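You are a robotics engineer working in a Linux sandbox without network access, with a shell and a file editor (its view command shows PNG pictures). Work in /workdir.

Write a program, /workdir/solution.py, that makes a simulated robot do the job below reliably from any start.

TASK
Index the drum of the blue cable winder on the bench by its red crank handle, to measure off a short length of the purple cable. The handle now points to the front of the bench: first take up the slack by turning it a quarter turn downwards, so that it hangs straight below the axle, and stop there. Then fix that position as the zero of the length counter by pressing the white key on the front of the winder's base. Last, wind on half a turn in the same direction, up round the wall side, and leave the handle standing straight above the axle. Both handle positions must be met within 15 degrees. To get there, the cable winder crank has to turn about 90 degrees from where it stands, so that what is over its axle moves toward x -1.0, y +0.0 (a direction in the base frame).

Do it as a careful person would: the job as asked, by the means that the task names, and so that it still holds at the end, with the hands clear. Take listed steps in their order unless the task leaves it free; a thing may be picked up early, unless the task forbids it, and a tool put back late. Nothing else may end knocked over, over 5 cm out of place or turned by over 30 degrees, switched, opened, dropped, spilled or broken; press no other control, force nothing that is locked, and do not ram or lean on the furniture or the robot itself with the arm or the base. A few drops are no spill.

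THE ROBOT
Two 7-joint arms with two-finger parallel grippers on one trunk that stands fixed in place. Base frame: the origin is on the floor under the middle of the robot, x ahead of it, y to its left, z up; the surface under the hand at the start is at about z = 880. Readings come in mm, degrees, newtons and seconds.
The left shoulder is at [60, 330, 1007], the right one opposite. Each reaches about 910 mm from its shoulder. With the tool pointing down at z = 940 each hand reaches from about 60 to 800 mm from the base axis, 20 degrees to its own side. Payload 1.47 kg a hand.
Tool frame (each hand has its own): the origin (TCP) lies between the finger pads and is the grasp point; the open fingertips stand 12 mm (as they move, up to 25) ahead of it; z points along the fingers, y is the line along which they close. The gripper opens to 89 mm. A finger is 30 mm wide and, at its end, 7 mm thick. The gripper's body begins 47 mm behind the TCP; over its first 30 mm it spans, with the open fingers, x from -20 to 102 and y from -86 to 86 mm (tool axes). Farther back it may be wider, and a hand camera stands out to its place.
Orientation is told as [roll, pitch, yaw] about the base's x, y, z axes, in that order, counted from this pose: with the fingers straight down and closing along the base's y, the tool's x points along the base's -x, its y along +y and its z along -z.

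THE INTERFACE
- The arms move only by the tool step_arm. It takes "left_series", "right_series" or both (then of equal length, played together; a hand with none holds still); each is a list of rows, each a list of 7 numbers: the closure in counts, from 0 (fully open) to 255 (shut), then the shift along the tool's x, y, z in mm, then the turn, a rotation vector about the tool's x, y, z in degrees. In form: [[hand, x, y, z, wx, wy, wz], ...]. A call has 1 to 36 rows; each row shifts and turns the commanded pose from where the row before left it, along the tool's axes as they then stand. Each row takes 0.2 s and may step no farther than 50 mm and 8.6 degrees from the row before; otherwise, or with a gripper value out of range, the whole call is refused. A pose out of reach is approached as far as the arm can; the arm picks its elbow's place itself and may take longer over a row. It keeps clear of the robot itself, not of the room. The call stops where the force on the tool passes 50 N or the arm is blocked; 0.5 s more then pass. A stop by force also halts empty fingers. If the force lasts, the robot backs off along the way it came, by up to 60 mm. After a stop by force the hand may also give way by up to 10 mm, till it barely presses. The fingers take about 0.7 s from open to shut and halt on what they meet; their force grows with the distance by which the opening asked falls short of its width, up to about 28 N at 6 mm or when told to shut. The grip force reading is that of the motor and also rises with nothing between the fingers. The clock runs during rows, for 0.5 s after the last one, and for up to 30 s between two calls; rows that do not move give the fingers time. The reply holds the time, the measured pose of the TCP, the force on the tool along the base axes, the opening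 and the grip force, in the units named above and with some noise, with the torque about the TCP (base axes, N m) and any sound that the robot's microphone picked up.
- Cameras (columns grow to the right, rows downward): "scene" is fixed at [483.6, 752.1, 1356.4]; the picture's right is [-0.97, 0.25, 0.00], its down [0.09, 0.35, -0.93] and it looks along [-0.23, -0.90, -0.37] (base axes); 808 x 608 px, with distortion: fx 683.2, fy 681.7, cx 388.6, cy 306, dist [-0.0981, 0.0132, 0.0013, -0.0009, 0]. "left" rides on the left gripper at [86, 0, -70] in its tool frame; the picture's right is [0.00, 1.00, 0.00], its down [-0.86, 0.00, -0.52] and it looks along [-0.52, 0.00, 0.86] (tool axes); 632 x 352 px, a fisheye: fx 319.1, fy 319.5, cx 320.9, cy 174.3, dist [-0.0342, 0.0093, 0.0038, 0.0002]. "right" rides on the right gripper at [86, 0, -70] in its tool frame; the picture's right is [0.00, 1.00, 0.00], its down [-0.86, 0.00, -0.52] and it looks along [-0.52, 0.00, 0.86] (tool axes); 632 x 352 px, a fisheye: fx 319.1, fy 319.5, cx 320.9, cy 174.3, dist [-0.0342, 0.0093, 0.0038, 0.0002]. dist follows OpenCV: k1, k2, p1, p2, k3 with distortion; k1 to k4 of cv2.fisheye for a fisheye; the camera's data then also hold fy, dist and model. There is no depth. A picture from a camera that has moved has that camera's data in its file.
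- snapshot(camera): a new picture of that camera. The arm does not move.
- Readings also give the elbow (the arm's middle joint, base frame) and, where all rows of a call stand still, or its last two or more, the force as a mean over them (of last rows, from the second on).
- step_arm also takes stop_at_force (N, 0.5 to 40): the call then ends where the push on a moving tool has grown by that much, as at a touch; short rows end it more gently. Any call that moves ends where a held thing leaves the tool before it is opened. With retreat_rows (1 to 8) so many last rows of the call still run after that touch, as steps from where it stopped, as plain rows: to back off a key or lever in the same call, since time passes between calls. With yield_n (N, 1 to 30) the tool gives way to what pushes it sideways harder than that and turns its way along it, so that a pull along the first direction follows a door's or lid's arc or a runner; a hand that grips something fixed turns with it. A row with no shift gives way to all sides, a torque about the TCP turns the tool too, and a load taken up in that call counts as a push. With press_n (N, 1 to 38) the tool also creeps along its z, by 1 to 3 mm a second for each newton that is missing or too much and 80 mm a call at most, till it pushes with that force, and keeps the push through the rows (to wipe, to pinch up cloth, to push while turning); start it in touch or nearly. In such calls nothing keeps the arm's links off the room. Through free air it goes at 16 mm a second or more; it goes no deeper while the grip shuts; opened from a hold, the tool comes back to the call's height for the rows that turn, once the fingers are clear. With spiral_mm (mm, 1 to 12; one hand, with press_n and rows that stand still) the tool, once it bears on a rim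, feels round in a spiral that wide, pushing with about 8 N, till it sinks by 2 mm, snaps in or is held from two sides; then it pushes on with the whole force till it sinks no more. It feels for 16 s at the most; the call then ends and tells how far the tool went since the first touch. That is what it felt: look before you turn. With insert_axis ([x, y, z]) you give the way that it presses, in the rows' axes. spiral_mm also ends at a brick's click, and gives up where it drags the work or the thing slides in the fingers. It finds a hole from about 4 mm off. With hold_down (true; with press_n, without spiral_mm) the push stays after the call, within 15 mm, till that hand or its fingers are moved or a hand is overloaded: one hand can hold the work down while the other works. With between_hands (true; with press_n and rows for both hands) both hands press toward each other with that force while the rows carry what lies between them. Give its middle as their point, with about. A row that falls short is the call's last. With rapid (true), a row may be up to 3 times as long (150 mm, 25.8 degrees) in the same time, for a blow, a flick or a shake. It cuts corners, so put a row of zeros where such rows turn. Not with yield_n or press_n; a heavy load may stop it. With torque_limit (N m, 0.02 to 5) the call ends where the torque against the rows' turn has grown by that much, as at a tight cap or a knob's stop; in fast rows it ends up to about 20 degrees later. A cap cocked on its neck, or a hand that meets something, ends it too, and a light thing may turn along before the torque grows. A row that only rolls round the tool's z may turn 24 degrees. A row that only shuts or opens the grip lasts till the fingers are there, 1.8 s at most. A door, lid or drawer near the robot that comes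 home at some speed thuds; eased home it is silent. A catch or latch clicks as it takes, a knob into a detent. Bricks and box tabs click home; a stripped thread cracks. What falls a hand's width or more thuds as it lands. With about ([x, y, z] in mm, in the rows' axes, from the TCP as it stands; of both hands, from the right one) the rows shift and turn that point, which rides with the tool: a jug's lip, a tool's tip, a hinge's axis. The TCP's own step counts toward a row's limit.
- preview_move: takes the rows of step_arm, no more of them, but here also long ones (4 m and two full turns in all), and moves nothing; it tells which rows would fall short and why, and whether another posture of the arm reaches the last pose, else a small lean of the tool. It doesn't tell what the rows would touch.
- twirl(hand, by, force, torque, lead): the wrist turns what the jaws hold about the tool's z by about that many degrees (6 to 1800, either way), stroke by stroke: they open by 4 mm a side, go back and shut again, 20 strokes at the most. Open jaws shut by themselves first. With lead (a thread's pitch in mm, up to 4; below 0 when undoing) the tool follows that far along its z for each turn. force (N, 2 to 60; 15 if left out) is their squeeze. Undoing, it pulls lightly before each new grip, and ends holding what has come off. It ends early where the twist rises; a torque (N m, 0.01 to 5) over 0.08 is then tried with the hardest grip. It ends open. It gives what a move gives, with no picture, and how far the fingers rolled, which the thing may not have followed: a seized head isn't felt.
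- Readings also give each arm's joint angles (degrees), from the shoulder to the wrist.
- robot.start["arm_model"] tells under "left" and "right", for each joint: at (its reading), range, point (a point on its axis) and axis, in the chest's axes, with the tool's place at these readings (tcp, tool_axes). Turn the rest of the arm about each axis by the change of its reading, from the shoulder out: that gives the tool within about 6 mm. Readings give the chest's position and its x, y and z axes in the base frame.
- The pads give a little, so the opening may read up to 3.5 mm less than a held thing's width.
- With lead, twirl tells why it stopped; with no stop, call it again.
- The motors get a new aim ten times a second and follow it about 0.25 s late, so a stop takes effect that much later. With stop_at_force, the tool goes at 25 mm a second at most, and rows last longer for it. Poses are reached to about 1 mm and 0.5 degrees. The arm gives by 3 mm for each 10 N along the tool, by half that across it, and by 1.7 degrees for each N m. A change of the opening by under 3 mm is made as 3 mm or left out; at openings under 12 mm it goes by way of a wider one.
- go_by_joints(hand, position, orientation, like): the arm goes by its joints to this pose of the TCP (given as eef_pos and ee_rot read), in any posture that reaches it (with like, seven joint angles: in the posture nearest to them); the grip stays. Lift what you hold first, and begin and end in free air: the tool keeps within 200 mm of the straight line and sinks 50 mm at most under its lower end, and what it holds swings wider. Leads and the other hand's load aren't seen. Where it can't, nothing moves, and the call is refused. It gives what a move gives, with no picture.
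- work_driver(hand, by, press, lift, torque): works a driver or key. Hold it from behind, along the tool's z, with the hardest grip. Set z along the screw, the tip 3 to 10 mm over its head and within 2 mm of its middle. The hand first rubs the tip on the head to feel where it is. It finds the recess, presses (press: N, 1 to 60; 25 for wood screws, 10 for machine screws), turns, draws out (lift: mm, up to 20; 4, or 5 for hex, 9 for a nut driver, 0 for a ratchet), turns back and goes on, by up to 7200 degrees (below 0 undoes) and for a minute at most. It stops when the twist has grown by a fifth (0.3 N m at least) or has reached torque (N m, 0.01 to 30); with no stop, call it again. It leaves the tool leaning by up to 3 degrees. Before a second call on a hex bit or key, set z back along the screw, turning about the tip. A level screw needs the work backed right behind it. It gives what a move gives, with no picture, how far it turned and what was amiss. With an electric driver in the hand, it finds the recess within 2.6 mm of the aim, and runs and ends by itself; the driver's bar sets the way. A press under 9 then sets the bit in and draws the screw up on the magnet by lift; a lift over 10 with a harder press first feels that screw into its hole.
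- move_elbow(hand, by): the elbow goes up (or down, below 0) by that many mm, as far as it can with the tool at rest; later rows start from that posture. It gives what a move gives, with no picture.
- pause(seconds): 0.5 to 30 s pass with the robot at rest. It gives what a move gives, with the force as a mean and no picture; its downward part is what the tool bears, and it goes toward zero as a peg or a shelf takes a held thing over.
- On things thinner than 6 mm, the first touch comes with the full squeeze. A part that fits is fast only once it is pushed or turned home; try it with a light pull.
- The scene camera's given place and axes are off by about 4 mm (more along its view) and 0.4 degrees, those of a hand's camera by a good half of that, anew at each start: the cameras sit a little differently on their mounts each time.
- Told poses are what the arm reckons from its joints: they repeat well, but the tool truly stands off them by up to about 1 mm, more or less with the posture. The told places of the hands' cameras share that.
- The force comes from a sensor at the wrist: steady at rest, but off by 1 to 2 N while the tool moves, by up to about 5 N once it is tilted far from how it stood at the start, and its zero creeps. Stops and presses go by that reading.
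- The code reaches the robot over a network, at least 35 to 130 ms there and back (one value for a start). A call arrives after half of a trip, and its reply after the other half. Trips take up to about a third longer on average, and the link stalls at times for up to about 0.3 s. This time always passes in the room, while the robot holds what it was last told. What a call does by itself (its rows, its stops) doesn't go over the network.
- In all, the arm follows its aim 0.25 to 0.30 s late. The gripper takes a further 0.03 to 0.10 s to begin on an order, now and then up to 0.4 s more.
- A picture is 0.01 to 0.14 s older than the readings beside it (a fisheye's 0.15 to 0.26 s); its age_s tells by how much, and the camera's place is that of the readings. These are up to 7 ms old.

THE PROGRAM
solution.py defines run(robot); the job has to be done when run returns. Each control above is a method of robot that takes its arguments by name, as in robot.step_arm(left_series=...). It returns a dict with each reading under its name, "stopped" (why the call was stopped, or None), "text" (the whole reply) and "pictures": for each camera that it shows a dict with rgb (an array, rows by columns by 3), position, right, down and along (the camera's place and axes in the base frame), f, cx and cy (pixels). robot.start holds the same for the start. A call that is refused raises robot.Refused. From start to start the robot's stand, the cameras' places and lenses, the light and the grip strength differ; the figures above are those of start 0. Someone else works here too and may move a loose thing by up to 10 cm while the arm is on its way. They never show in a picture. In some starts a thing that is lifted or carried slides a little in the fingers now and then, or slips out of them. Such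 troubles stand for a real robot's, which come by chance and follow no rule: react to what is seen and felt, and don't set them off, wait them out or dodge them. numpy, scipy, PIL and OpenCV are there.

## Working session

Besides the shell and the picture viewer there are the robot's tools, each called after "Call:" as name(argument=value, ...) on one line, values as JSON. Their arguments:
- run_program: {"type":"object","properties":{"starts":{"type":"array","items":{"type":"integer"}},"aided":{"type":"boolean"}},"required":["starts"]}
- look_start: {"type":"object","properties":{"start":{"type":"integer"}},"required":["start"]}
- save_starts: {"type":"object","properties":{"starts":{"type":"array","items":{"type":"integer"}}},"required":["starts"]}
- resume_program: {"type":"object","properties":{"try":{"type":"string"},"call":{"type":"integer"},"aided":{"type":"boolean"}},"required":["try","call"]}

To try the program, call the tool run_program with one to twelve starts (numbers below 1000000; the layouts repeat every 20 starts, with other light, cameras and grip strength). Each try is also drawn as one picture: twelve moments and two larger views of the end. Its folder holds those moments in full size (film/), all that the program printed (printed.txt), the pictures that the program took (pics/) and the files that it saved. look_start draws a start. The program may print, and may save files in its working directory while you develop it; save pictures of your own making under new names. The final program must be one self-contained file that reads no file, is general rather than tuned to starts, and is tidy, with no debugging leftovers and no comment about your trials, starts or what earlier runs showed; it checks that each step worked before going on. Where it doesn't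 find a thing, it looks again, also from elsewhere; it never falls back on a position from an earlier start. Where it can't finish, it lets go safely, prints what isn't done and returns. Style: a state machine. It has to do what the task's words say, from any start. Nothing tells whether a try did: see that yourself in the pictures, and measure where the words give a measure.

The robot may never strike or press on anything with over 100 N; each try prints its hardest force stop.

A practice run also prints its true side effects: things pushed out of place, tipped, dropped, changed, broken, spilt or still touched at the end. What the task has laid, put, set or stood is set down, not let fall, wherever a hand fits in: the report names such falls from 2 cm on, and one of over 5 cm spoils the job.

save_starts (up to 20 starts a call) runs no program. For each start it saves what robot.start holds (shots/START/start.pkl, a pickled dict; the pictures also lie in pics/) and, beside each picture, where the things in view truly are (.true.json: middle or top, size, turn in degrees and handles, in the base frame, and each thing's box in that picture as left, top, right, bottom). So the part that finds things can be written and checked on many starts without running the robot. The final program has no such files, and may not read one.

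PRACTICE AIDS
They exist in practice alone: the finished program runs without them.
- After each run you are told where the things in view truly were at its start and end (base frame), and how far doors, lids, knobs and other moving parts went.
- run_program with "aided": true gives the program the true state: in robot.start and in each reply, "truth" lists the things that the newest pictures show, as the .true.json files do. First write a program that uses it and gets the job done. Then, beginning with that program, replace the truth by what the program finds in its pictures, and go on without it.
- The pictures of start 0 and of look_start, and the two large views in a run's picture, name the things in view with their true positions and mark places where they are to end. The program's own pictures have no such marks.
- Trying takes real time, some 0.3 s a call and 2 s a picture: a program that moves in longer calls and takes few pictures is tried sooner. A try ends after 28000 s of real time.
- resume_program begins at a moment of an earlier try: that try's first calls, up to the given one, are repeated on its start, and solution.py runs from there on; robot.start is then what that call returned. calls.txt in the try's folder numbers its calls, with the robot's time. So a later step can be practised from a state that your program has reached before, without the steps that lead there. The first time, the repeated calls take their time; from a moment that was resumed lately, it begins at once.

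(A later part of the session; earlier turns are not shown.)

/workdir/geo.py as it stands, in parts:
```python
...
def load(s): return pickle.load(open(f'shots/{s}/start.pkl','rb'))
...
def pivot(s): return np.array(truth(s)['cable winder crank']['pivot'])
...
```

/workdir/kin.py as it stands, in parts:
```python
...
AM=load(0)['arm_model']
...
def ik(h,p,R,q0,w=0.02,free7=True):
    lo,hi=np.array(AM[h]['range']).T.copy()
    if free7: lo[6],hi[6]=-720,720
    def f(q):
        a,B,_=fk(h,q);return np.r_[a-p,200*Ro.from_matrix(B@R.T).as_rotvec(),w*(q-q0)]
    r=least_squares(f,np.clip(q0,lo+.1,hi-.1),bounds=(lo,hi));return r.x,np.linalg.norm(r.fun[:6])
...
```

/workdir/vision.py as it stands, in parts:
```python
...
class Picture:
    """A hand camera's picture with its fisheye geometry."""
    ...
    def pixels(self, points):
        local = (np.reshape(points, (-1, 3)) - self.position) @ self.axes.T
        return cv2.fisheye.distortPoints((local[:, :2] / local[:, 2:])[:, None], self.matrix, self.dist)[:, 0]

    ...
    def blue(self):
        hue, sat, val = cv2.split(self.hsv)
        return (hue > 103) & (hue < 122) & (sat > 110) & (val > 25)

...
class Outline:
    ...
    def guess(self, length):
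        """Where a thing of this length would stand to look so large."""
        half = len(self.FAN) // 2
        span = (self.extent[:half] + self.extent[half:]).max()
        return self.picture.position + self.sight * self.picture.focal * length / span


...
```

View /workdir/v1.png

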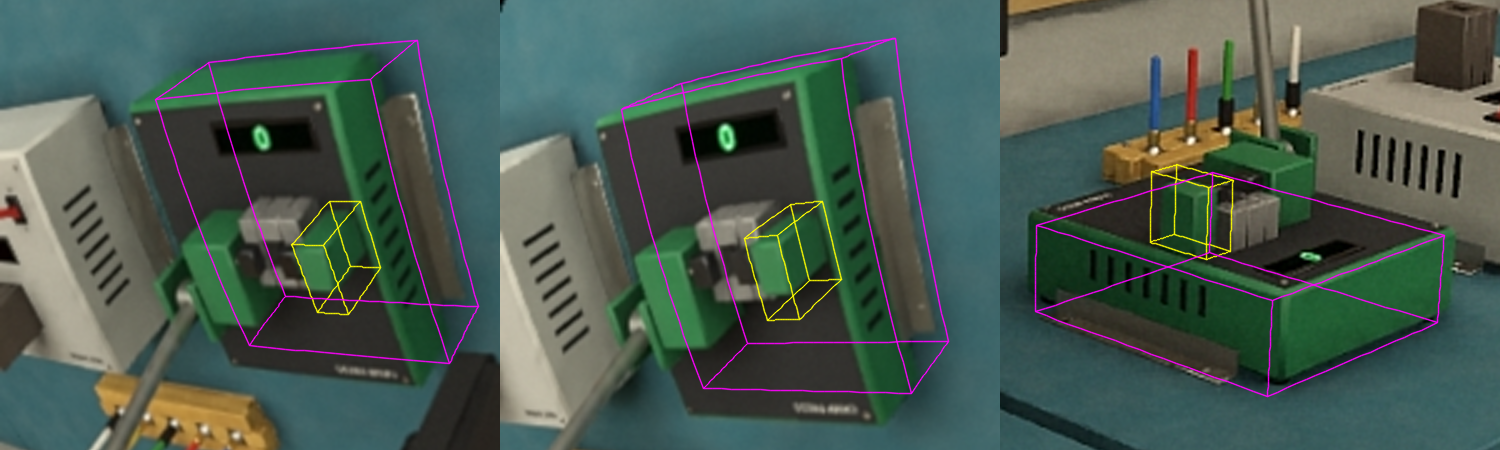

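```bash
cd /workdir; cat > tc.py <<'E'
from vision import *
import geo,pickle
L=pickle.load(open('runs/003_start0/log.pkl','rb'))+pickle.load(open('runs/004_start0/log.pkl','rb'))
def rect(P,key):
    xs=np.arange(60,10,-0.25);ys=np.arange(45,-45,-0.25)
    X,Y=np.meshgrid(xs,ys,indexing='ij')
    uv=P.pixels(np.stack([X,Y,0*X-10],-1)+key).reshape(*X.shape,2).astype(np.float32)
    return cv2.remap(P.rgb,uv[...,0],uv[...,1],cv2.INTER_CUBIC)
ims=[]
for tag,c,data,tr in L:
    if c=='left' and tag in('k1','k2','end'): ims.append(rect(Picture(data),np.array([445,200,905.])))
ims.append(rect(Picture(geo.load(6)['pictures']['left']),np.array([445,100,905.])))
cv2.imwrite('v1.png',np.vstack([np.hstack(ims[:3]),np.hstack(ims[3:6])])[:,:,::-1])
E
python tc.py
```

```text
(no output)
```

View /workdir/v1.png

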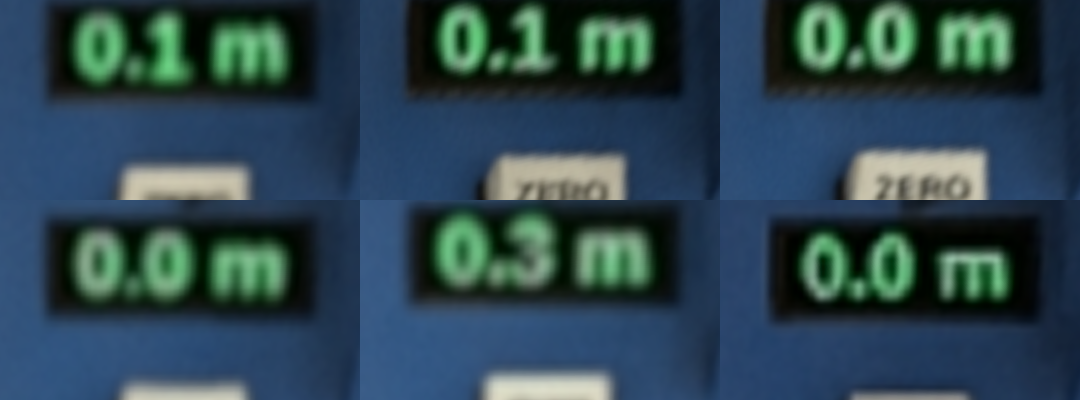

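```bash
cd /workdir; cat > solution.py <<'E'
"""Index the cable winder: crank the handle down, zero the counter, crank it up.

The right hand takes the red handle end-on and rolls with the crank, so the handle never
slips in the fingers. The left hand presses the white key. Lengths are in mm, angles in
degrees, forces in N. The crank's angle counts from straight up, by way of the bench's front.
"""
from enum import Enum, auto

import cv2
import numpy as np
from scipy.optimize import least_squares
from scipy.spatial.transform import Rotation

# The winder's own axes: x toward the wall, y along the axle from the handle to the key, z up.
BENCH_Z = 880.0
CRANK_RADIUS = 85.0
HANDLE_RADIUS, HANDLE_LENGTH = 12.0, 76.0
KEY_SIZE = np.array([20.0, 30.0, 6.0])
COUNTER_FROM_KEY = np.array([47.0, 0.0, -10.0])
FRONT, BELOW, ABOVE = 90.0, 180.0, 360.0
AIMED_WITHIN, ALLOWED_WITHIN = 6.0, 12.0

OPEN, SHUT = 0, 255
UP = np.array([0.0, 0.0, 1.0])
FINGERS_DOWN = np.diag([-1.0, 1.0, -1.0])
FINGERTIP = np.array([12.0, 6.0, 24.0])  # lowest corner of the shut, leaning fingers (tool axes)
GRIP_LEAN = 25.0  # the wrist leans toward the axle, which keeps the hand camera off the bench
GRIP_OFFSET, STAND_OFF = 10.0, 70.0  # from the handle's middle, out along the axle
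TRAVEL_Z = BENCH_Z + 380.0
PRESS_FORCES = (10.0, 20.0, 35.0)
MAX_GRIPS = 4
SEARCH_SPOTS = {
    "right": [(330, -150), (330, -280), (430, -200), (330, -40), (230, -150)],
    "left": [(330, 200), (330, 320), (420, 260), (330, 90), (230, 200)],
}
STEPS = ("turn the handle straight below the axle", "press the zero key",
         "turn the handle straight above the axle")


class Trouble(Exception):
    """The job cannot go on."""


def unit(v):
    return v / np.linalg.norm(v, axis=-1, keepdims=True)


def about(axis, degrees):
    return Rotation.from_euler(axis, degrees, degrees=True).as_matrix()


def turn_between(axes, other):
    """The rotation vector from one orientation to another, in the axes of the first."""
    return Rotation.from_matrix(axes.T @ other).as_rotvec(degrees=True)


def spaced(start, end, step):
    """Even steps after start, up to and including end."""
    count = max(1, int(np.ceil(abs(end - start) / step)))
    return np.linspace(start, end, count + 1)[1:]


# ---------------------------------------------------------------- seeing

HANDLE_SHAPE = np.array([[HANDLE_RADIUS * np.cos(a), end * HANDLE_LENGTH, HANDLE_RADIUS * np.sin(a)]
                         for a in np.radians(range(0, 360, 10)) for end in (-0.5, 0.5)])
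KEY_SHAPE = KEY_SIZE * [[x, y, z] for x in (-0.5, 0.5) for y in (-0.5, 0.5) for z in (-1.0, 0.0)]


class Picture:
    """A hand camera's picture with its fisheye geometry."""

    def __init__(self, data):
        self.rgb = np.ascontiguousarray(data["rgb"], np.uint8)
        self.hue, self.sat, self.val = cv2.split(cv2.cvtColor(self.rgb, cv2.COLOR_RGB2HSV))
        self.blue = (self.hue > 103) & (self.hue < 122) & (self.sat > 110) & (self.val > 25)
        self.position = np.array(data["position"], float)
        self.axes = np.array([data["right"], data["down"], data["along"]], float)
        self.focal = data["f"]
        self.matrix = np.array([[data["f"], 0, data["cx"]], [0, data["fy"], data["cy"]], [0, 0, 1.0]])
        self.dist = np.array(data["dist"], float)

    def rays(self, pixels):
        pixels = np.array(pixels, float).reshape(-1, 1, 2)
        flat = cv2.fisheye.undistortPoints(pixels, self.matrix, self.dist)[:, 0]
        return unit(np.column_stack([flat, np.ones(len(flat))]) @ self.axes)

    def pixels(self, points):
        local = (np.reshape(points, (-1, 3)) - self.position) @ self.axes.T
        flat = local[:, None, :2] / local[:, None, 2:]
        return cv2.fisheye.distortPoints(flat, self.matrix, self.dist)[:, 0]

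    def red_outlines(self, min_blue=0.0):
        return self.outlines(((self.hue < 7) | (self.hue > 160)) & (self.sat > 110) & (self.val > 25), min_blue)

    def white_outlines(self):
        if not self.blue.any():
            return []
        pale = self.rgb.min(axis=2) > 0.75 * np.median(self.val[self.blue])
        return self.outlines(pale & (self.sat < 90), min_blue=0.1)

    def outlines(self, mask, min_blue):
        """The mask's uncut blobs that have this share of the winder's blue around them."""
        mask = cv2.morphologyEx(mask.astype(np.uint8), cv2.MORPH_CLOSE, np.ones((3, 3), np.uint8))
        height, width = mask.shape
        found = []
        for contour in cv2.findContours(mask, cv2.RETR_EXTERNAL, cv2.CHAIN_APPROX_NONE)[0]:
            x, y, w, h = cv2.boundingRect(contour)
            if cv2.contourArea(contour) < 60 or min(x, y, width - x - w, height - y - h) == 0:
                continue
            pad = max(w, h) // 2
            if self.blue[max(y - pad, 0):y + h + pad, max(x - pad, 0):x + w + pad].mean() >= min_blue:
                found.append(Outline(self, contour))
        return found


class Outline:
    """A blob's convex outline: its extent in a fan of directions round the line of sight."""

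    FAN = np.radians(range(0, 360, 15))

    def __init__(self, picture, contour):
        rays = picture.rays(contour)
        self.eye, self.focal = picture.position, picture.focal
        self.sight = unit(rays.mean(axis=0))
        across = unit(np.cross(picture.axes[1], self.sight))
        self.fan = np.outer(across, np.cos(self.FAN)) + np.outer(np.cross(self.sight, across), np.sin(self.FAN))
        self.extent = self.extent_of(rays) + 0.25

    def extent_of(self, rays):
        depth = np.maximum(rays @ self.sight, 1e-6)
        return self.focal * (rays @ self.fan / depth[:, None]).max(axis=0)

    def misfit(self, points):
        return self.extent_of(points - self.eye) - self.extent

    def place_by_size(self, shape):
        """Roughly where the shape would have to be to look this large."""
        span = self.extent.reshape(2, -1).sum(axis=0).max()
        return self.eye + self.sight * self.focal * np.linalg.norm(np.ptp(shape, axis=0)) / span

    def miss(self, point):
        """How far the line of sight passes from a point."""
        return np.linalg.norm(np.cross(self.sight, point - self.eye))


class Fit:
    """The place and yaw at which a shape best fills some outlines; misfit is in pixels.

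    hold weighs each change of x, y, z (in the shape's axes) and yaw from the first guess.
    """

    def __init__(self, shape, outlines, place, yaw, hold):
        def misfits(change):
            points = shape @ about("z", yaw + change[3]).T + place + about("z", yaw) @ change[:3]
            return np.concatenate([o.misfit(points) for o in outlines] + [change * hold])

        best = least_squares(misfits, np.zeros(4), loss="soft_l1", max_nfev=60)
        self.outlines = outlines
        self.place = place + about("z", yaw) @ best.x[:3]
        self.yaw = yaw + best.x[3]
        self.misfit = np.abs(best.fun[:-4]).mean()


FREE, KEEP_YAW, KEEP_PLANE = (0, 0, 0, 0.05), (0, 0, 0, 10), (0, 10, 0, 10)


def best_of(fits, max_misfit):
    return min((f for f in fits if f.misfit < max_misfit), key=lambda f: f.misfit, default=None)


def spot_handle(picture):
    """A level red cylinder of the handle's size over the blue base."""
    fits = [Fit(HANDLE_SHAPE, [o], o.place_by_size(HANDLE_SHAPE), 0.0, FREE)
            for o in picture.red_outlines(min_blue=0.03)]
    return best_of([f for f in fits if abs(f.yaw) < 30 and 120 < f.place[2] - BENCH_Z < 260], 1.2)


def spot_key(picture, yaw):
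    """A white block of the key's size on the blue base."""
    fits = [Fit(KEY_SHAPE, [o], o.place_by_size(KEY_SHAPE), yaw, KEEP_YAW) for o in picture.white_outlines()]
    return best_of([f for f in fits if -50 < f.place[2] - BENCH_Z < 80], 1.2)


def refine(shape, known, outlines, hold):
    """The known fit with one more view of the same thing, or None if no outline agrees with it."""
    return best_of([Fit(shape, known.outlines + [o], known.place, known.yaw, hold)
                    for o in outlines if o.miss(known.place) < 30], 2.0)


def counter_reads_zero(picture, key):
    """Whether the counter's tenths digit is a twin of its leading zero; None if it cannot be read."""
    per_mm = 4
    x, y = np.meshgrid(np.arange(18, -18, -1 / per_mm), np.arange(42, -42, -1 / per_mm), indexing="ij")
    points = (np.stack([x, y, 0 * x], axis=-1) + COUNTER_FROM_KEY) @ about("z", key.yaw).T + key.place
    pixels = picture.pixels(points).reshape(*x.shape, 2).astype(np.float32)
    flat = cv2.remap(picture.rgb, pixels[..., 0], pixels[..., 1], cv2.INTER_CUBIC).astype(np.float32)
    green = flat[..., 1]
    rows, columns = np.nonzero((green > 1.1 * flat[..., 2]) & (green > 0.55 * green.max()))
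    if len(rows) == 0 or not (45 < np.ptp(columns) / per_mm < 62 and 11 < np.ptp(rows) / per_mm < 22):
        return None
    top, bottom, left = rows.min(), rows.max() + 1, columns.min()
    first = green[top:bottom, left:left + 12 * per_mm]
    second = green[max(top - per_mm, 0):bottom + per_mm, left + 15 * per_mm:left + 32 * per_mm]
    return bool(cv2.matchTemplate(second, first, cv2.TM_CCOEFF_NORMED).max() > 0.8)


# ---------------------------------------------------------------- moving

class Hand:
    """One arm. It keeps the commanded pose, since rows are steps from that pose."""

    def __init__(self, robot, side):
        self.robot, self.side = robot, side
        self.reply = robot.start
        self.closure = OPEN
        self.aim = self.pose()

    def read(self, name):
        return self.reply[f"{self.side}_{name}"]

    def pose(self):
        return np.array(self.read("eef_pos"), float), about("xyz", self.read("ee_rot")) @ FINGERS_DOWN

    def follow(self, poses, **guards):
        """Goes through up to 36 poses; False if the call was stopped."""
        rows = []
        position, axes = self.aim
        for next_position, next_axes in poses:
            step = np.concatenate([axes.T @ (next_position - position), turn_between(axes, next_axes)])
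            rows.append([self.closure] + step.tolist())
            position, axes = next_position, next_axes
        self.reply = self.robot.step_arm(**{f"{self.side}_series": rows}, **guards)
        self.aim = self.pose() if self.reply["stopped"] else (position, axes)
        return not self.reply["stopped"]

    def try_move(self, position, axes, step=30.0, **guards):
        """Goes straight through free air; False if it is stopped or does not get there."""
        for _ in range(2):
            start, start_axes = self.aim
            turn = turn_between(start_axes, axes)
            rows = min(max(np.linalg.norm(position - start) / step, np.linalg.norm(turn) / 8.0, 1.0), 36.0)
            path = [(start + (position - start) * part,
                     start_axes @ Rotation.from_rotvec(turn * part, degrees=True).as_matrix())
                    for part in spaced(0.0, 1.0, 1.0 / rows)]
            if not self.follow(path, **guards):
                return False
            reached, reached_axes = self.pose()
            if np.linalg.norm(reached - position) < 3.0 and np.linalg.norm(turn_between(reached_axes, axes)) < 2.0:
                return True
            self.aim = reached, reached_axes
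        return False

    def move(self, position, axes, **options):
        if not self.try_move(position, axes, **options):
            raise Trouble(f"the {self.side} hand did not get to {np.round(position)}: {self.reply['stopped']}")

    def roll(self, degrees):
        position, axes = self.aim
        if not self.follow([(position, axes @ about("z", part)) for part in spaced(0.0, degrees, 20.0)]):
            raise Trouble(f"the {self.side} wrist was stopped: {self.reply['stopped']}")

    def rise(self, height):
        position, axes = self.aim
        if position[2] < height - 1.0:
            self.move(np.append(position[:2], height), axes)

    def set_jaws(self, closure):
        self.closure = closure
        self.follow([self.aim] * 2)

    def look(self):
        self.reply = self.robot.pause(seconds=0.5)
        return Picture(self.robot.snapshot(camera=self.side)["pictures"][self.side])


class Crank:
    """The circle that the handle's middle runs on, and the right hand's poses round it."""

    def __init__(self, handle_at_front):
        self.yaw = handle_at_front.yaw
        self.axes = about("z", self.yaw)
        self.axle = self.axes[:, 1]
        self.centre = handle_at_front.place - CRANK_RADIUS * self.outward(FRONT)

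    def outward(self, angle):
        return self.axes @ about("y", -angle) @ UP

    def polar(self, point, near):
        """A point's angle (the one closest to near) and its distance from the axle."""
        x, _, z = self.axes.T @ (point - self.centre)
        return near + (np.degrees(np.arctan2(-x, z)) - near + 180) % 360 - 180, np.hypot(x, z)

    def hand_pose(self, angle, radius, offset, lean):
        """Fingers along the handle and closing along its path, with the camera on the outer side."""
        out = self.outward(angle)
        axes = np.column_stack([out, np.cross(self.axle, out), self.axle]) @ about("y", lean)
        return self.centre + radius * out - offset * self.axle, axes

    def grip_pose(self, angle, radius):
        return self.hand_pose(angle, radius, GRIP_OFFSET, GRIP_LEAN)

    def stand_off_pose(self, angle, radius=CRANK_RADIUS):
        """Just off the handle's end. Over the axle the hand levels out, which keeps the wrist high."""
        lean = GRIP_LEAN * (1.0 - max(self.outward(angle)[2], 0.0))
        return self.hand_pose(angle, radius, STAND_OFF, lean)

    def sight_handle(self, picture, near):
        """The angle and radius at which the picture shows the handle on this circle, or None."""
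        fits = []
        for outline in picture.red_outlines():
            if outline.sight @ self.axle > 0.1:
                reach = (self.centre - outline.eye) @ self.axle / (outline.sight @ self.axle)
                fits.append(Fit(HANDLE_SHAPE, [outline], outline.eye + reach * outline.sight, self.yaw, KEEP_PLANE))
        best = best_of([f for f in fits if abs(self.polar(f.place, near)[1] - CRANK_RADIUS) < 12], 3.0)
        return best and self.polar(best.place, near)


# ---------------------------------------------------------------- the job

class State(Enum):
    FIND_HANDLE = auto()
    LINE_UP = auto()
    GRIP = auto()
    TURN = auto()
    RELEASE = auto()
    CHECK_HANDLE = auto()
    FIND_KEY = auto()
    PRESS_KEY = auto()
    CHECK_COUNTER = auto()
    CLEAR = auto()
    END = auto()


class Job:
    """Each state is the method of its name, which returns the next state."""

    def __init__(self, robot):
        self.robot = robot
        self.left, self.right = Hand(robot, "left"), Hand(robot, "right")
        self.handle = self.key = self.crank = None
        self.angle, self.radius = FRONT, CRANK_RADIUS
        self.goal = BELOW
        self.at_handle = self.at_key = self.clicked = False
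        self.grips = self.presses = self.steps_done = 0

    def run(self):
        state = State.FIND_HANDLE
        while state is not State.END:
            try:
                state = getattr(self, state.name.lower())()
            except (Trouble, self.robot.Refused) as trouble:
                print(f"Stopped in {state.name}: {trouble}")
                state = State.END if state is State.CLEAR else State.CLEAR
        open_steps = STEPS[self.steps_done:]
        print("Not done: " + "; ".join(open_steps) + "." if open_steps else "All three steps are done.")

    def search(self, hand, spot, confirm, name):
        """Looks from where the hand is, then from above other parts of the bench."""
        for place in [None] + SEARCH_SPOTS[hand.side]:
            if place is not None:
                hand.rise(TRAVEL_Z)
                if not hand.try_move(np.append(place, TRAVEL_Z), FINGERS_DOWN):
                    continue
            seen = spot(hand.look())
            found = seen and confirm(seen)
            if found:
                print(f"The {name} is at {np.round(found.place)}.")
                return found
        raise Trouble(f"the {name} was not found")

    def find_handle(self):
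        self.handle = self.search(self.right, spot_handle, self.survey_handle, "red handle")
        return State.LINE_UP

    def survey_handle(self, handle):
        """Adds two views from above."""
        self.right.rise(TRAVEL_Z)
        for offset in ([-70, -60, 190], [10, -100, 190]):
            self.right.move(handle.place + about("z", handle.yaw) @ offset, about("z", handle.yaw) @ FINGERS_DOWN)
            handle = refine(HANDLE_SHAPE, handle, self.right.look().red_outlines(), FREE)
            if handle is None:
                return None
        return handle

    def line_up(self):
        """Winds the wrist up for the three quarter turn and brings the hand to the handle's end."""
        position, axes = Crank(self.handle).stand_off_pose(FRONT)
        self.right.roll(250.0 if self.right.read("joint angles")[6] < 0 else -110.0)
        self.right.move(position + 110 * UP, axes)
        for height in (60, 0):
            self.right.move(position + height * UP, axes)
            self.handle = refine(HANDLE_SHAPE, self.handle, self.right.look().red_outlines(), FREE) or self.handle
        self.crank = Crank(self.handle)
        return State.CHECK_HANDLE

    def check_handle(self):
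        """Measures the free handle's angle and chooses what comes next."""
        for aside, outward in ((0, 0), (20, 0), (-20, 0), (0, -25)):
            self.right.move(*self.crank.stand_off_pose(self.angle + aside, CRANK_RADIUS + outward))
            seen = self.crank.sight_handle(self.right.look(), self.angle)
            if seen:
                break
        else:
            raise Trouble("the handle is not to be seen on its circle")
        angle, self.radius = seen
        print(f"The handle stands at {angle:.1f} degrees; its goal is {self.goal:.0f}.")
        last_grip = self.grips == MAX_GRIPS
        if abs(angle - self.goal) < (ALLOWED_WITHIN if last_grip else AIMED_WITHIN):
            self.angle, self.grips = angle, 0
            self.steps_done += 1
            return State.FIND_KEY if self.goal == BELOW else State.CLEAR
        if last_grip or not FRONT - 25 < angle < ABOVE + 25:
            raise Trouble("the handle cannot be brought to its goal")
        for part in spaced(self.angle, angle, 30.0):
            self.right.move(*self.crank.stand_off_pose(part, self.radius))
        self.angle = angle
        return State.GRIP

    def holding(self):
        return abs(self.right.read("grip_width") - 2 * HANDLE_RADIUS) < 5.0

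    def grip(self):
        self.grips += 1
        self.at_handle = True
        if not self.right.try_move(*self.crank.grip_pose(self.angle, self.radius), step=5.0, stop_at_force=10.0):
            print("The hand met something on its way onto the handle.")
            return State.RELEASE
        self.right.set_jaws(SHUT)
        if not self.holding():
            print(f"The jaws shut to {self.right.read('grip_width')} mm, which is not the handle.")
            return State.RELEASE
        return State.TURN

    def turn(self):
        """Cranks in short arcs, and then makes up for what the arm gives under the drum's drag."""
        aimed = self.angle
        for end in spaced(aimed, self.goal, 30.0):
            if not self.crank_arc(aimed, end):
                return State.RELEASE
            aimed = end
        lag = self.goal - self.angle
        if abs(lag) > 1.0:
            self.crank_arc(aimed, aimed + np.clip(lag, -10.0, 10.0))
        return State.RELEASE

    def crank_arc(self, start, end):
        """One arc; the next one takes the radius that the handle has held the hand to."""
        path = [self.crank.grip_pose(angle, self.radius) for angle in spaced(start, end, 3.0)]
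        went = self.right.follow(path, stop_at_force=35.0)
        self.angle, self.radius = self.crank.polar(self.right.pose()[0], end)
        print("DBG", round(end, 1), round(self.angle, 1), round(self.radius, 1), self.right.read("wrist_force"), self.right.read("joint angles"))
        if not went:
            print(f"The turn was stopped at {self.angle:.0f} degrees: {self.right.reply['stopped']}")
        elif not self.holding():
            print(f"The handle left the jaws before {self.angle:.0f} degrees.")
        return went and self.holding()

    def release(self):
        self.right.set_jaws(OPEN)
        if self.right.read("grip_width") < 2 * HANDLE_RADIUS + 30:
            raise Trouble("the right jaws did not open")
        self.right.move(*self.crank.stand_off_pose(self.angle), step=12.0)
        self.at_handle = False
        return State.CHECK_HANDLE

    def find_key(self):
        yaw = self.crank.yaw
        self.key = self.search(self.left, lambda picture: spot_key(picture, yaw), self.survey_key, "white key")
        return State.PRESS_KEY

    def survey_key(self, key):
        """Adds two views from above, on the side away from the drum."""
        self.leave_key()
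        for offset in ([-140, 30, 250], [-80, 90, 210]):
            self.left.move(key.place + self.crank.axes @ offset, self.crank.axes @ FINGERS_DOWN)
            key = refine(KEY_SHAPE, key, self.left.look().white_outlines(), KEEP_YAW)
            if key is None:
                return None
        return key

    def key_pose(self, back=0.0, above=0.0):
        """The fingertip on the key, or back along the fingers or above it; it leans away from the drum."""
        axes = self.crank.axes @ about("xy", [-22.0, -15.0]) @ FINGERS_DOWN
        return self.key.place - axes @ FINGERTIP - back * axes[:, 2] + above * UP, axes

    def press_key(self):
        force = PRESS_FORCES[self.presses]
        self.presses += 1
        self.left.set_jaws(SHUT)
        self.left.move(*self.key_pose(back=105.0))
        self.key = refine(KEY_SHAPE, self.key, self.left.look().white_outlines(), KEEP_YAW) or self.key
        self.at_key = True
        self.left.move(*self.key_pose(back=20.0, above=10.0), step=20.0)
        self.left.move(*self.key_pose(above=10.0), step=4.0, stop_at_force=6.0)
        depth = 10.0 + force / 2
        self.left.follow([self.key_pose(above=h) for h in spaced(10.0, -depth, 1.2)], stop_at_force=force)
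        self.clicked = "click" in str(self.left.reply.get("heard", ""))
        print("DBG", self.key.place, self.key.misfit, self.left.read("eef_pos"), self.key_pose()[0], self.left.read("wrist_force"), self.left.reply["stopped"], self.left.reply.get("heard"), self.left.read("joint angles"))
        self.leave_key()
        return State.CHECK_COUNTER

    def leave_key(self):
        if self.at_key:
            self.left.move(*self.key_pose(above=15.0), step=8.0)
            self.left.move(*self.key_pose(back=105.0))
            self.at_key = False

    def check_counter(self):
        """Trusts the counter where it can be read, and else the key's click."""
        zero = counter_reads_zero(self.left.look(), self.key)
        print(f"Key pressed. Click heard: {self.clicked}. Counter reads zero: {zero}.")
        if zero or (zero is None and self.clicked):
            self.steps_done += 1
            self.goal = ABOVE
            self.park_left()
            return State.CHECK_HANDLE
        if self.presses == len(PRESS_FORCES):
            raise Trouble("the key does not zero the counter")
        return State.FIND_KEY

    def park_left(self):
        self.leave_key()
        if self.key is not None:
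            self.left.move(self.key.place + self.crank.axes @ [-120, 70, 280], self.crank.axes @ FINGERS_DOWN)
        if self.left.closure != OPEN:
            self.left.set_jaws(OPEN)

    def clear(self):
        """Lets go and takes both hands well away from the winder."""
        if self.at_handle:
            self.release()
        if self.crank is not None:
            self.right.rise(self.crank.centre[2] + 190.0)
        if self.left.closure != OPEN:
            self.park_left()
        return State.END


def run(robot):
    Job(robot).run()
E
python - <<'E'
from solution import *
import kin,pickle,geo
from kin import ik,fk,AM
L=pickle.load(open('runs/003_start0/log.pkl','rb'))+pickle.load(open('runs/004_start0/log.pkl','rb'))
class K: place=np.array([445,200,905.]);yaw=0
print([(t,counter_reads_zero(Picture(d),K)) for t,c,d,_ in L if c=='left' and t[0]!='p'])
r=[]
for s in range(20):
    d=geo.load(s);K.place=geo.pivot(s)+[-55,120,-157];P=Picture(d['pictures']['left'])
    h=spot_handle(Picture(d['pictures']['right']));k=spot_key(P,0)
    r.append((counter_reads_zero(P,K),h is not None,k is not None))
print(r)
for piv in ([500,80,1062],[550,30,1062],[500,-20,1062],[500,30,1062]):
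    class H: place=np.array(piv)+[-85,-140,0.];yaw=0
    c=Crank(H);q=np.array(AM['right']['at']);p=H.place+[10,-100,190];R=FINGERS_DOWN
    q,e=ik('right',p,R,q);print(piv,q)
    for k in range(10): R=R@about('z',25);q,e=ik('right',p,R,q)
    p2,S=c.stand_off_pose(90);p2=p2+110*UP;w=turn_between(R,S);q7=[]
    for k in range(1,9):
        q,e=ik('right',p+(p2-p)*k/8,R@Rotation.from_rotvec(w*k/8,degrees=True).as_matrix(),q);q7.append(q[6])
    print(np.linalg.norm(w),np.array(q7),q)
E
```

```text
[('k1', False), ('k2', False), ('k3', False), ('k0', None), ('k2', True), ('k1', True), ('end', False)]
[(True, True, True), (True, True, True), (True, True, True), (True, True, True), (True, True, True), (True, True, True), (True, True, True), (True, True, True), (True, True, True), (True, True, True), (True, True, True), (True, True, True), (True, True, True), (True, True, True), (True, True, True), (True, True, True), (True, True, True), (True, True, True), (True, True, True), (True, True, True)]
[500, 80, 1062] [  30.5   -3.3   -5.2   72.1   -0.3  111.2 -154.7]
117.15647387911051 [101.8 109.6 117.7 125.2 131.8 137.8 143.4 148.8] [  5.    2.2 -12.6 114.9  74.2 118.8 148.8]
[550, 30, 1062] [  23.4    3.3   -7.9   64.3    0.5  112.4 -164.2]
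117.15647387911051 [ 91.7 101.8 113.5 122.8 130.4 137.1 143.3 149.3] [  2.9  13.6 -17.8 101.2  74.8 127.1 149.3]
[500, -20, 1062] [  28.    -9.9  -14.    78.7   -2.6  110.9 -166.7]
117.15647387911051 [ 87.9  96.3 105.5 114.7 123.2 131.  138.3 145.4] [ -9.2   7.  -12.1 108.5  67.1 131.3 145.4]
[500, 30, 1062] [  29.2   -7.2   -9.5   76.2   -1.3  110.9 -160.6]
117.15647387911051 [ 95.1 103.2 111.9 120.2 127.7 134.6 141.  147.2] [ -3.2   4.  -11.3 112.4  70.6 125.1 147.2]
```

```bash
cd /workdir; python - <<'E'
s=open('solution.py').read()
s=s.replace('self.right.roll(250.0 if self.right.read("joint angles")[6] < 0 else -110.0)','self.right.roll(WRIST_WOUND - self.right.read("joint angles")[6])')
s=s.replace('TRAVEL_Z = BENCH_Z','WRIST_WOUND = 90.0  # the last joint, before the hand swings level; leaves it the whole turn\nTRAVEL_Z = BENCH_Z')
open('solution.py','w').write(s)
E
```

```text
(no output)
```

Call:
run_program(starts=[1,2,4])

```text
start 1: the program ran to its end; ended at 101 s after 73 calls; force stops 0; side effects: none; picture: runs/005_start1/film.png
truly, at the start (base frame, mm): cable winder crank middle [549.0, 28.0, 1062.0], turned to 90.0 degrees (shut 0.0, open 360.0); cable winder zero key middle [495.0, 150.0, 902.0], slid to -0.0 (shut 0.0, open 3.0); worn power lead second plug middle [506.0, 260.0, 897.0], turned -90.0 degrees; worn power lead first plug middle [506.0, 330.0, 897.0], turned -90.0 degrees; power lead second plug middle [506.0, 405.0, 897.0], turned -90.0 degrees
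truly, at the end (base frame, mm): cable winder crank middle [550.0, 28.0, 1063.0], turned to 360.0 degrees (shut 0.0, open 360.0); cable winder zero key middle [495.0, 150.0, 902.0], slid to -0.0 (shut 0.0, open 3.0); worn power lead second plug middle [506.0, 260.0, 897.0], turned -90.0 degrees; converter box middle [839.0, -252.0, 1363.0], turned -88.0 degrees; converter box middle [836.0, -88.0, 1363.0], turned -87.0 degrees; worn power lead first plug middle [506.0, 330.0, 897.0], turned -90.0 degrees; power lead second plug middle [506.0, 405.0, 897.0], turned -90.0 degrees; converter box middle [837.0, -404.0, 1363.0], turned -93.0 degrees; converter box middle [837.0, 70.0, 1363.0], turned -92.0 degrees; converter box middle [836.0, 65.0, 1389.0], turned -85.0 degrees; power lead first plug middle [506.0, 475.0, 897.0], turned -90.0 degrees; crimp press right die middle [560.0, -532.0, 987.0], slid to -0.0 (shut 0.0, open 7.0); crimp press lever middle [629.0, -610.0, 1141.0], turned to -0.0 degrees (shut 0.0, open 75.0)
truly, parts that move: cable winder crank turns from 0 (shut) to 360 (open) degrees: 90 at the start, 90 to 360 on the way, 360 at the end; cable winder zero key slides from 0 (shut) to 3 (open) mm: -0 at the start, -0 to 3 on the way, -0 at the end; crimp press left die slides from 0 (shut) to 7 (open) mm: -0 at the start, -0 to -0 on the way, -0 at the end; crimp press right die slides from 0 (shut) to 7 (open) mm: -0 at the start, -0 to -0 on the way, -0 at the end; crimp press lever turns from 0 (shut) to 75 (open) degrees: -0 at the start, -0 to -0 on the way, -0 at the end; safety tester start key slides from 0 (shut) to 3 (open) mm: -0 at the start, -0 to -0 on the way, -0 at the end
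The red handle is at [ 463. -113. 1066.].
The handle stands at 90.5 degrees; its goal is 180.
DBG 120.3 118.9 83.1 [-4.3, -2.3, 6.1] [23.3, 19.7, -30.4, 109.8, 69.8, 109.4, 106.2]
DBG 150.2 149.0 82.5 [-4.7, -3.2, 3.4] [27.3, 17.2, -32.2, 112.7, 69.5, 95.1, 79.6]
DBG 180.0 178.8 82.5 [-5.2, -2.9, 2.9] [28.3, 14.8, -30.7, 116.0, 74.7, 80.7, 52.4]
DBG 181.2 180.3 82.7 [-5.8, -4.0, 2.0] [28.3, 14.8, -30.6, 116.1, 75.1, 80.1, 51.0]
The handle stands at 182.2 degrees; its goal is 180.
The white key is at [496. 146. 901.].
DBG [495.16019828 146.2363366  903.68983329] 0.762898824427953 [500.2, 149.5, 929.7] [500.36893629 149.72622345 930.46089487] [-1.5, -0.3, 2.1] stopped in row 15 (left hand): the force on the tool changed by as much as was asked; the commanded pose now lies on the row's line, as far along as the tool got click [88.0, -21.7, -69.8, 140.2, -7.6, 27.1, -160.4]
Key pressed. Click heard: True. Counter reads zero: True.
The handle stands at 182.0 degrees; its goal is 360.
DBG 211.7 210.5 80.6 [-5.4, -1.3, -0.1] [26.8, 13.3, -26.9, 117.9, 85.9, 70.6, 20.8]
DBG 241.4 239.7 80.9 [-4.0, -2.7, -1.1] [25.5, 13.0, -25.3, 118.8, 98.9, 69.1, -11.5]
DBG 271.0 268.6 81.8 [-1.9, -2.4, -4.3] [23.6, 13.1, -24.2, 119.7, 110.1, 75.1, -43.3]
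DBG 300.7 298.4 82.5 [3.0, -2.3, -6.6] [24.3, 14.5, -27.1, 120.4, 116.7, 88.5, -72.6]
DBG 330.3 328.0 82.8 [6.9, -1.4, -7.1] [21.8, 16.6, -26.9, 119.8, 116.8, 103.5, -100.5]
DBG 360.0 357.2 83.0 [7.0, -0.8, -3.7] [20.0, 19.4, -27.2, 117.5, 111.6, 117.0, -128.6]
DBG 362.8 359.7 83.0 [6.8, -2.0, -3.4] [19.9, 19.6, -27.3, 117.2, 110.8, 117.9, -131.3]
The handle stands at 362.2 degrees; its goal is 360.
All three steps are done.

start 2: the program ran to its end; ended at 94 s after 73 calls; force stops 0; side effects: none; picture: runs/005_start2/film.png
truly, at the start (base frame, mm): cable winder crank middle [499.0, -22.0, 1062.0], turned to 90.0 degrees (shut 0.0, open 360.0); cable winder zero key middle [445.0, 100.0, 902.0], slid to -0.0 (shut 0.0, open 3.0); worn power lead second plug middle [456.0, 210.0, 897.0], turned -90.0 degrees; worn power lead first plug middle [456.0, 280.0, 897.0], turned -90.0 degrees; power lead second plug middle [456.0, 355.0, 897.0], turned -90.0 degrees; crimp press left die middle [510.0, -538.0, 987.0], slid to -0.0 (shut 0.0, open 7.0)
truly, at the end (base frame, mm): cable winder crank middle [500.0, -22.0, 1063.0], turned to 360.7 degrees (shut 0.0, open 360.0); cable winder zero key middle [445.0, 100.0, 902.0], slid to -0.0 (shut 0.0, open 3.0); worn power lead second plug middle [456.0, 210.0, 897.0], turned -90.0 degrees; converter box middle [789.0, -302.0, 1363.0], turned -88.0 degrees; converter box middle [786.0, -138.0, 1363.0], turned -87.0 degrees; worn power lead first plug middle [456.0, 280.0, 897.0], turned -90.0 degrees; power lead second plug middle [456.0, 355.0, 897.0], turned -90.0 degrees; converter box middle [787.0, -454.0, 1363.0], turned -93.0 degrees; converter box middle [787.0, 19.0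, 1363.0], turned -92.0 degrees; converter box middle [786.0, 14.0, 1389.0], turned -85.0 degrees; crimp press lever middle [578.0, -660.0, 1141.0], turned to -0.0 degrees (shut 0.0, open 75.0)
truly, parts that move: cable winder crank turns from 0 (shut) to 360 (open) degrees: 90 at the start, 89.7 to 360.7 on the way, 360.7 at the end; cable winder zero key slides from 0 (shut) to 3 (open) mm: -0 at the start, -0 to 2 on the way, -0 at the end; crimp press left die slides from 0 (shut) to 7 (open) mm: -0 at the start, -0 to -0 on the way, -0 at the end; crimp press right die slides from 0 (shut) to 7 (open) mm: -0 at the start, -0 to -0 on the way, -0 at the end; crimp press lever turns from 0 (shut) to 75 (open) degrees: -0 at the start, -0 to -0 on the way, -0 at the end; safety tester start key slides from 0 (shut) to 3 (open) mm: -0 at the start, -0 to -0 on the way, -0 at the end
The red handle is at [ 414. -163. 1062.].
The handle stands at 90.1 degrees; its goal is 180.
DBG 120.1 118.4 83.5 [-3.1, -0.9, 6.3] [23.0, 11.2, -35.7, 119.9, 62.2, 111.0, 102.1]
DBG 150.0 148.5 84.2 [-8.1, -2.9, 3.9] [24.2, 7.5, -34.2, 123.5, 62.0, 95.2, 75.8]
DBG 180.0 178.2 84.9 [-8.5, -2.5, 0.9] [24.7, 5.0, -32.3, 126.8, 68.0, 81.1, 48.6]
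DBG 181.8 180.2 85.2 [-9.4, -2.6, 2.2] [24.7, 5.0, -32.2, 127.0, 68.7, 80.5, 46.6]
The handle stands at 180.7 degrees; its goal is 180.
The white key is at [439. 100. 905.].
DBG [440.52472673 100.21221701 902.58415433] 0.5117476569057601 [445.3, 103.3, 929.2] [445.76878493 103.64880185 929.35521591] [-0.8, 1.0, 3.0] stopped in row 16 (left hand): the force on the tool changed by as much as was asked; the commanded pose now lies on the row's line, as far along as the tool got click [52.4, -15.5, -25.1, 147.2, 16.2, 24.7, -169.7]
Key pressed. Click heard: True. Counter reads zero: True.
The handle stands at 180.6 degrees; its goal is 360.
DBG 210.5 208.8 86.6 [-6.7, -1.7, -1.7] [23.5, 4.2, -29.4, 128.6, 79.6, 72.0, 18.0]
DBG 240.4 238.0 86.7 [-7.0, -1.5, -4.1] [22.4, 4.3, -28.4, 129.1, 93.0, 71.6, -14.0]
DBG 270.3 267.4 86.9 [-3.2, -0.7, -6.3] [20.8, 4.8, -28.1, 129.5, 103.8, 78.8, -45.1]
DBG 300.2 299.2 86.3 [-2.6, -4.0, -10.7] [18.6, 5.6, -28.1, 130.0, 109.2, 91.7, -74.4]
DBG 330.1 328.5 85.9 [0.0, -4.8, -10.9] [16.4, 7.8, -28.4, 129.3, 108.3, 106.6, -101.6]
DBG 360.0 357.7 85.5 [7.8, -3.6, -11.0] [18.0, 11.0, -32.6, 127.1, 102.7, 120.7, -130.8]
DBG 362.3 360.2 85.4 [6.9, -4.5, -9.7] [17.8, 11.3, -32.5, 126.8, 102.0, 121.8, -133.5]
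The handle stands at 360.5 degrees; its goal is 360.
All three steps are done.

start 4: the program ran to its end; ended at 95 s after 71 calls; force stops 0; side effects: none; picture: runs/005_start4/film.png
truly, at the start (base frame, mm): cable winder crank middle [499.0, 78.0, 1062.0], turned to 90.0 degrees (shut 0.0, open 360.0); cable winder zero key middle [445.0, 200.0, 902.0], slid to -0.0 (shut 0.0, open 3.0); worn power lead second plug middle [456.0, 310.0, 897.0], turned -90.0 degrees; worn power lead first plug middle [456.0, 380.0, 897.0], turned -90.0 degrees; power lead second plug middle [456.0, 455.0, 897.0], turned -90.0 degrees; crimp press left die middle [510.0, -438.0, 987.0], slid to -0.0 (shut 0.0, open 7.0); converter box middle [786.0, -38.0, 1363.0], turned -87.0 degrees
truly, at the end (base frame, mm): cable winder crank middle [500.0, 78.0, 1063.0], turned to 360.9 degrees (shut 0.0, open 360.0); cable winder zero key middle [445.0, 200.0, 902.0], slid to -0.0 (shut 0.0, open 3.0); worn power lead second plug middle [456.0, 310.0, 897.0], turned -90.0 degrees; converter box middle [789.0, -202.0, 1363.0], turned -88.0 degrees; converter box middle [786.0, -38.0, 1363.0], turned -87.0 degrees; worn power lead first plug middle [456.0, 380.0, 897.0], turned -90.0 degrees; power lead second plug middle [456.0, 455.0, 897.0], turned -90.0 degrees; converter box middle [787.0, -354.0, 1363.0], turned -93.0 degrees; converter box middle [787.0, 119.0, 1363.0], turned -92.0 degrees; power lead first plug middle [456.0, 525.0, 897.0], turned -90.0 degrees; converter box middle [786.0, 114.0, 1389.0], turned -85.0 degrees
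truly, parts that move: cable winder crank turns from 0 (shut) to 360 (open) degrees: 90 at the start, 90 to 360.9 on the way, 360.9 at the end; cable winder zero key slides from 0 (shut) to 3 (open) mm: -0 at the start, -0 to 3 on the way, -0 at the end; crimp press left die slides from 0 (shut) to 7 (open) mm: -0 at the start, -0 to -0 on the way, -0 at the end; crimp press right die slides from 0 (shut) to 7 (open) mm: -0 at the start, -0 to -0 on the way, -0 at the end; crimp press lever turns from 0 (shut) to 75 (open) degrees: -0 at the start, -0 to -0 on the way, -0 at the end; safety tester start key slides from 0 (shut) to 3 (open) mm: -0 at the start, -0 to -0 on the way, -0 at the end
The red handle is at [ 416.  -63. 1060.].
The handle stands at 90.6 degrees; its goal is 180.
DBG 120.4 120.2 85.3 [0.0, 0.5, 2.0] [8.5, 8.2, -5.4, 122.9, 68.8, 96.2, 107.5]
DBG 150.2 149.9 85.5 [-1.9, -2.0, 0.3] [9.9, 6.2, -4.3, 125.0, 68.8, 82.0, 81.3]
DBG 180.0 179.4 86.2 [-3.5, -2.2, 0.0] [10.9, 5.0, -3.0, 127.1, 75.3, 68.4, 52.8]
The handle stands at 181.0 degrees; its goal is 180.
The white key is at [445. 200. 907.].
DBG [445.84354312 200.12978104 903.6871589 ] 0.5089611136925983 [451.1, 203.7, 928.7] [451.08265831 203.57389687 930.45822048] [-1.2, -0.9, 2.5] stopped in row 16 (left hand): the force on the tool changed by as much as was asked; the commanded pose now lies on the row's line, as far along as the tool got click [74.1, -40.9, -64.1, 149.5, -31.0, 34.6, -149.2]
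Key pressed. Click heard: True. Counter reads zero: True.
The handle stands at 181.1 degrees; its goal is 360.
DBG 210.9 210.1 86.8 [-1.5, -1.0, -3.8] [11.2, 4.7, -1.4, 127.8, 88.3, 59.1, 18.8]
DBG 240.7 239.4 87.3 [0.2, -2.5, -5.8] [10.9, 4.9, -1.0, 127.6, 102.9, 58.6, -15.7]
DBG 270.5 269.3 87.7 [1.5, -3.3, -6.9] [9.9, 4.9, -1.4, 128.1, 114.2, 66.2, -48.9]
DBG 300.4 299.3 87.5 [6.2, -1.1, -7.3] [8.4, 5.2, -2.2, 129.2, 118.9, 79.7, -78.9]
DBG 330.2 328.9 87.4 [6.1, -0.5, -5.8] [7.0, 6.4, -3.2, 129.5, 116.8, 94.5, -106.4]
DBG 360.0 358.4 86.9 [5.9, -1.9, -5.0] [5.9, 8.2, -4.3, 128.4, 109.3, 106.8, -134.3]
DBG 361.6 359.9 86.9 [4.9, -0.7, -3.2] [5.9, 8.5, -4.3, 128.2, 108.7, 107.6, -135.9]
The handle stands at 361.9 degrees; its goal is 360.
All three steps are done.
```

```bash
cd /workdir; cp solution.py sol_v1.py; sed -n '40,56p' runs/005_start2/calls.txt | tr '\n' ';'; ls runs/005_start2/pics/*.png | tr '\n' ' '; python - <<'E'
import cv2,glob,numpy as np
f=sorted(glob.glob('runs/005_start2/pics/*left.png'))
ims=[cv2.imread(x) for x in f[-4:]]
cv2.imwrite('v1.png',np.vstack([np.hstack(ims[:2]),np.hstack(ims[2:])]))
E
```

```text
40 44.8 s snapshot;41 46.4 s step_arm;42 47.8 s step_arm;43 48.9 s pause;44 48.9 s snapshot;45 50.3 s step_arm;46 52.1 s step_arm;47 55.9 s step_arm;48 56.9 s step_arm;49 58.3 s step_arm;50 59.3 s pause;51 59.4 s snapshot;52 61.4 s step_arm;53 63.0 s step_arm;54 63.8 s step_arm;55 64.8 s pause;56 64.9 s snapshot;runs/005_start2/pics/000_left.png runs/005_start2/pics/000_right.png runs/005_start2/pics/000_scene.png runs/005_start2/pics/002_right.png runs/005_start2/pics/006_right.png runs/005_start2/pics/010_right.png runs/005_start2/pics/016_right.png runs/005_start2/pics/019_right.png runs/005_start2/pics/023_right.png runs/005_start2/pics/038_right.png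 runs/005_start2/pics/040_left.png runs/005_start2/pics/044_left.png runs/005_start2/pics/047_left.png runs/005_start2/pics/052_left.png runs/005_start2/pics/061_left.png runs/005_start2/pics/067_right.png runs/005_start2/pics/088_right.png 
```

View /workdir/runs/005_start2/film.png

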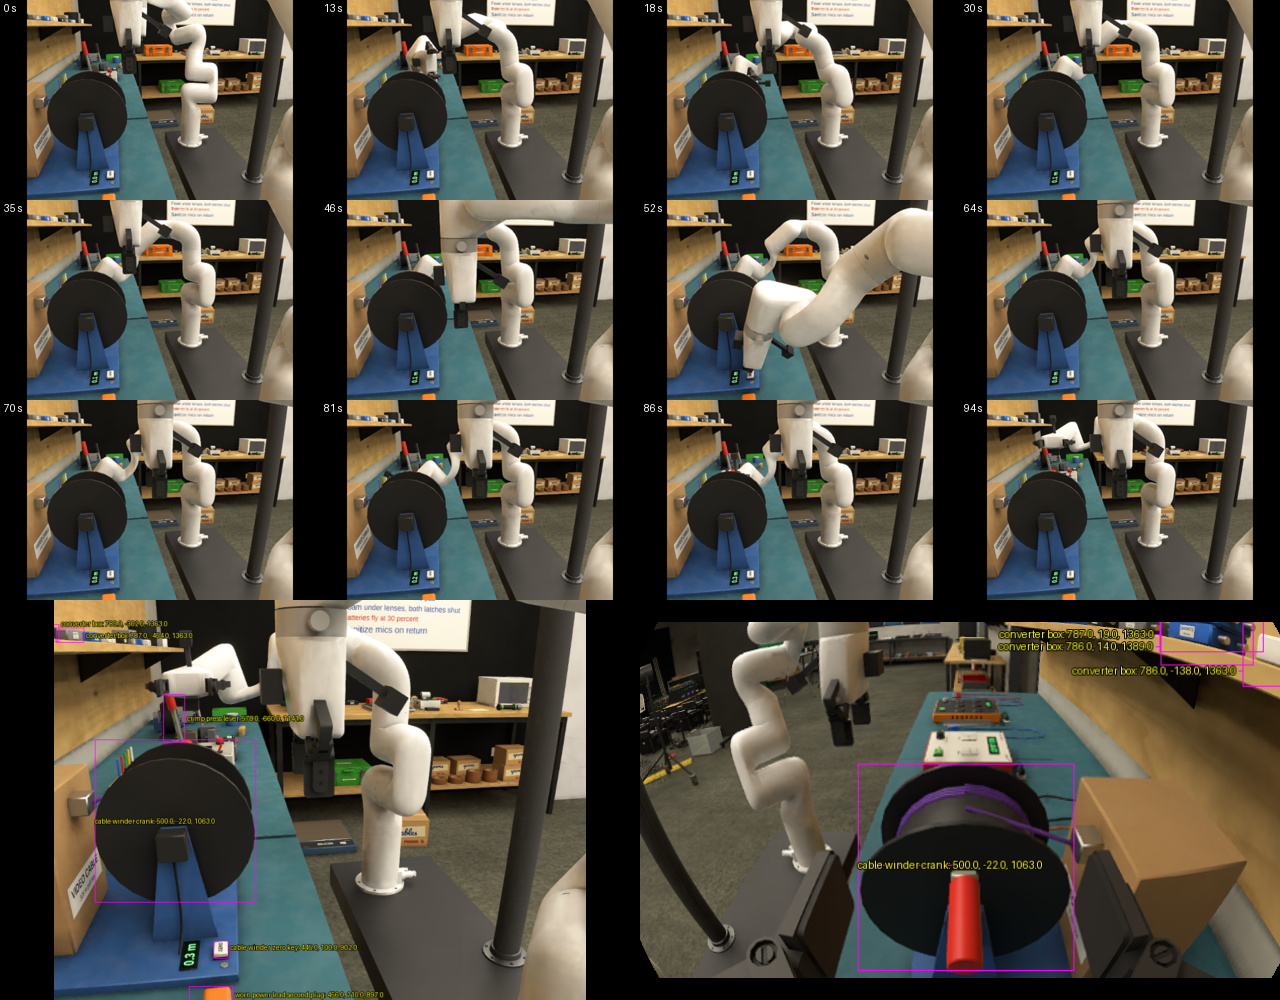

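```bash
cd /workdir; cat > solution.py <<'E'
import numpy as np
from scipy.spatial.transform import Rotation as Ro
def run(robot):
    S=Ro.from_euler('xyz',[-22,-15,0],degrees=True).as_matrix()@np.diag([-1.,1,-1])
    d=S.T@np.array([0,0,-1.])
    robot.step_arm(left_series=[[255,*map(float,4*d),0,0,0]])
    for i in range(15):
        r=robot.step_arm(left_series=[[255,*map(float,d),0,0,0]]+[[255,0,0,0,0,0,0]]*2)
        k=[t['now'] for t in robot.snapshot(camera='left')['truth'] if 'zero' in t['name']] if i%2==0 else ''
        print(i,r['left_eef_pos'],r['left_wrist_force'],r.get('heard'),k)
        if r['left_wrist_force'][2]>22: break
    robot.step_arm(left_series=[[255,*map(float,-10*d),0,0,0]]*3)
E
```

```text
(no output)
```

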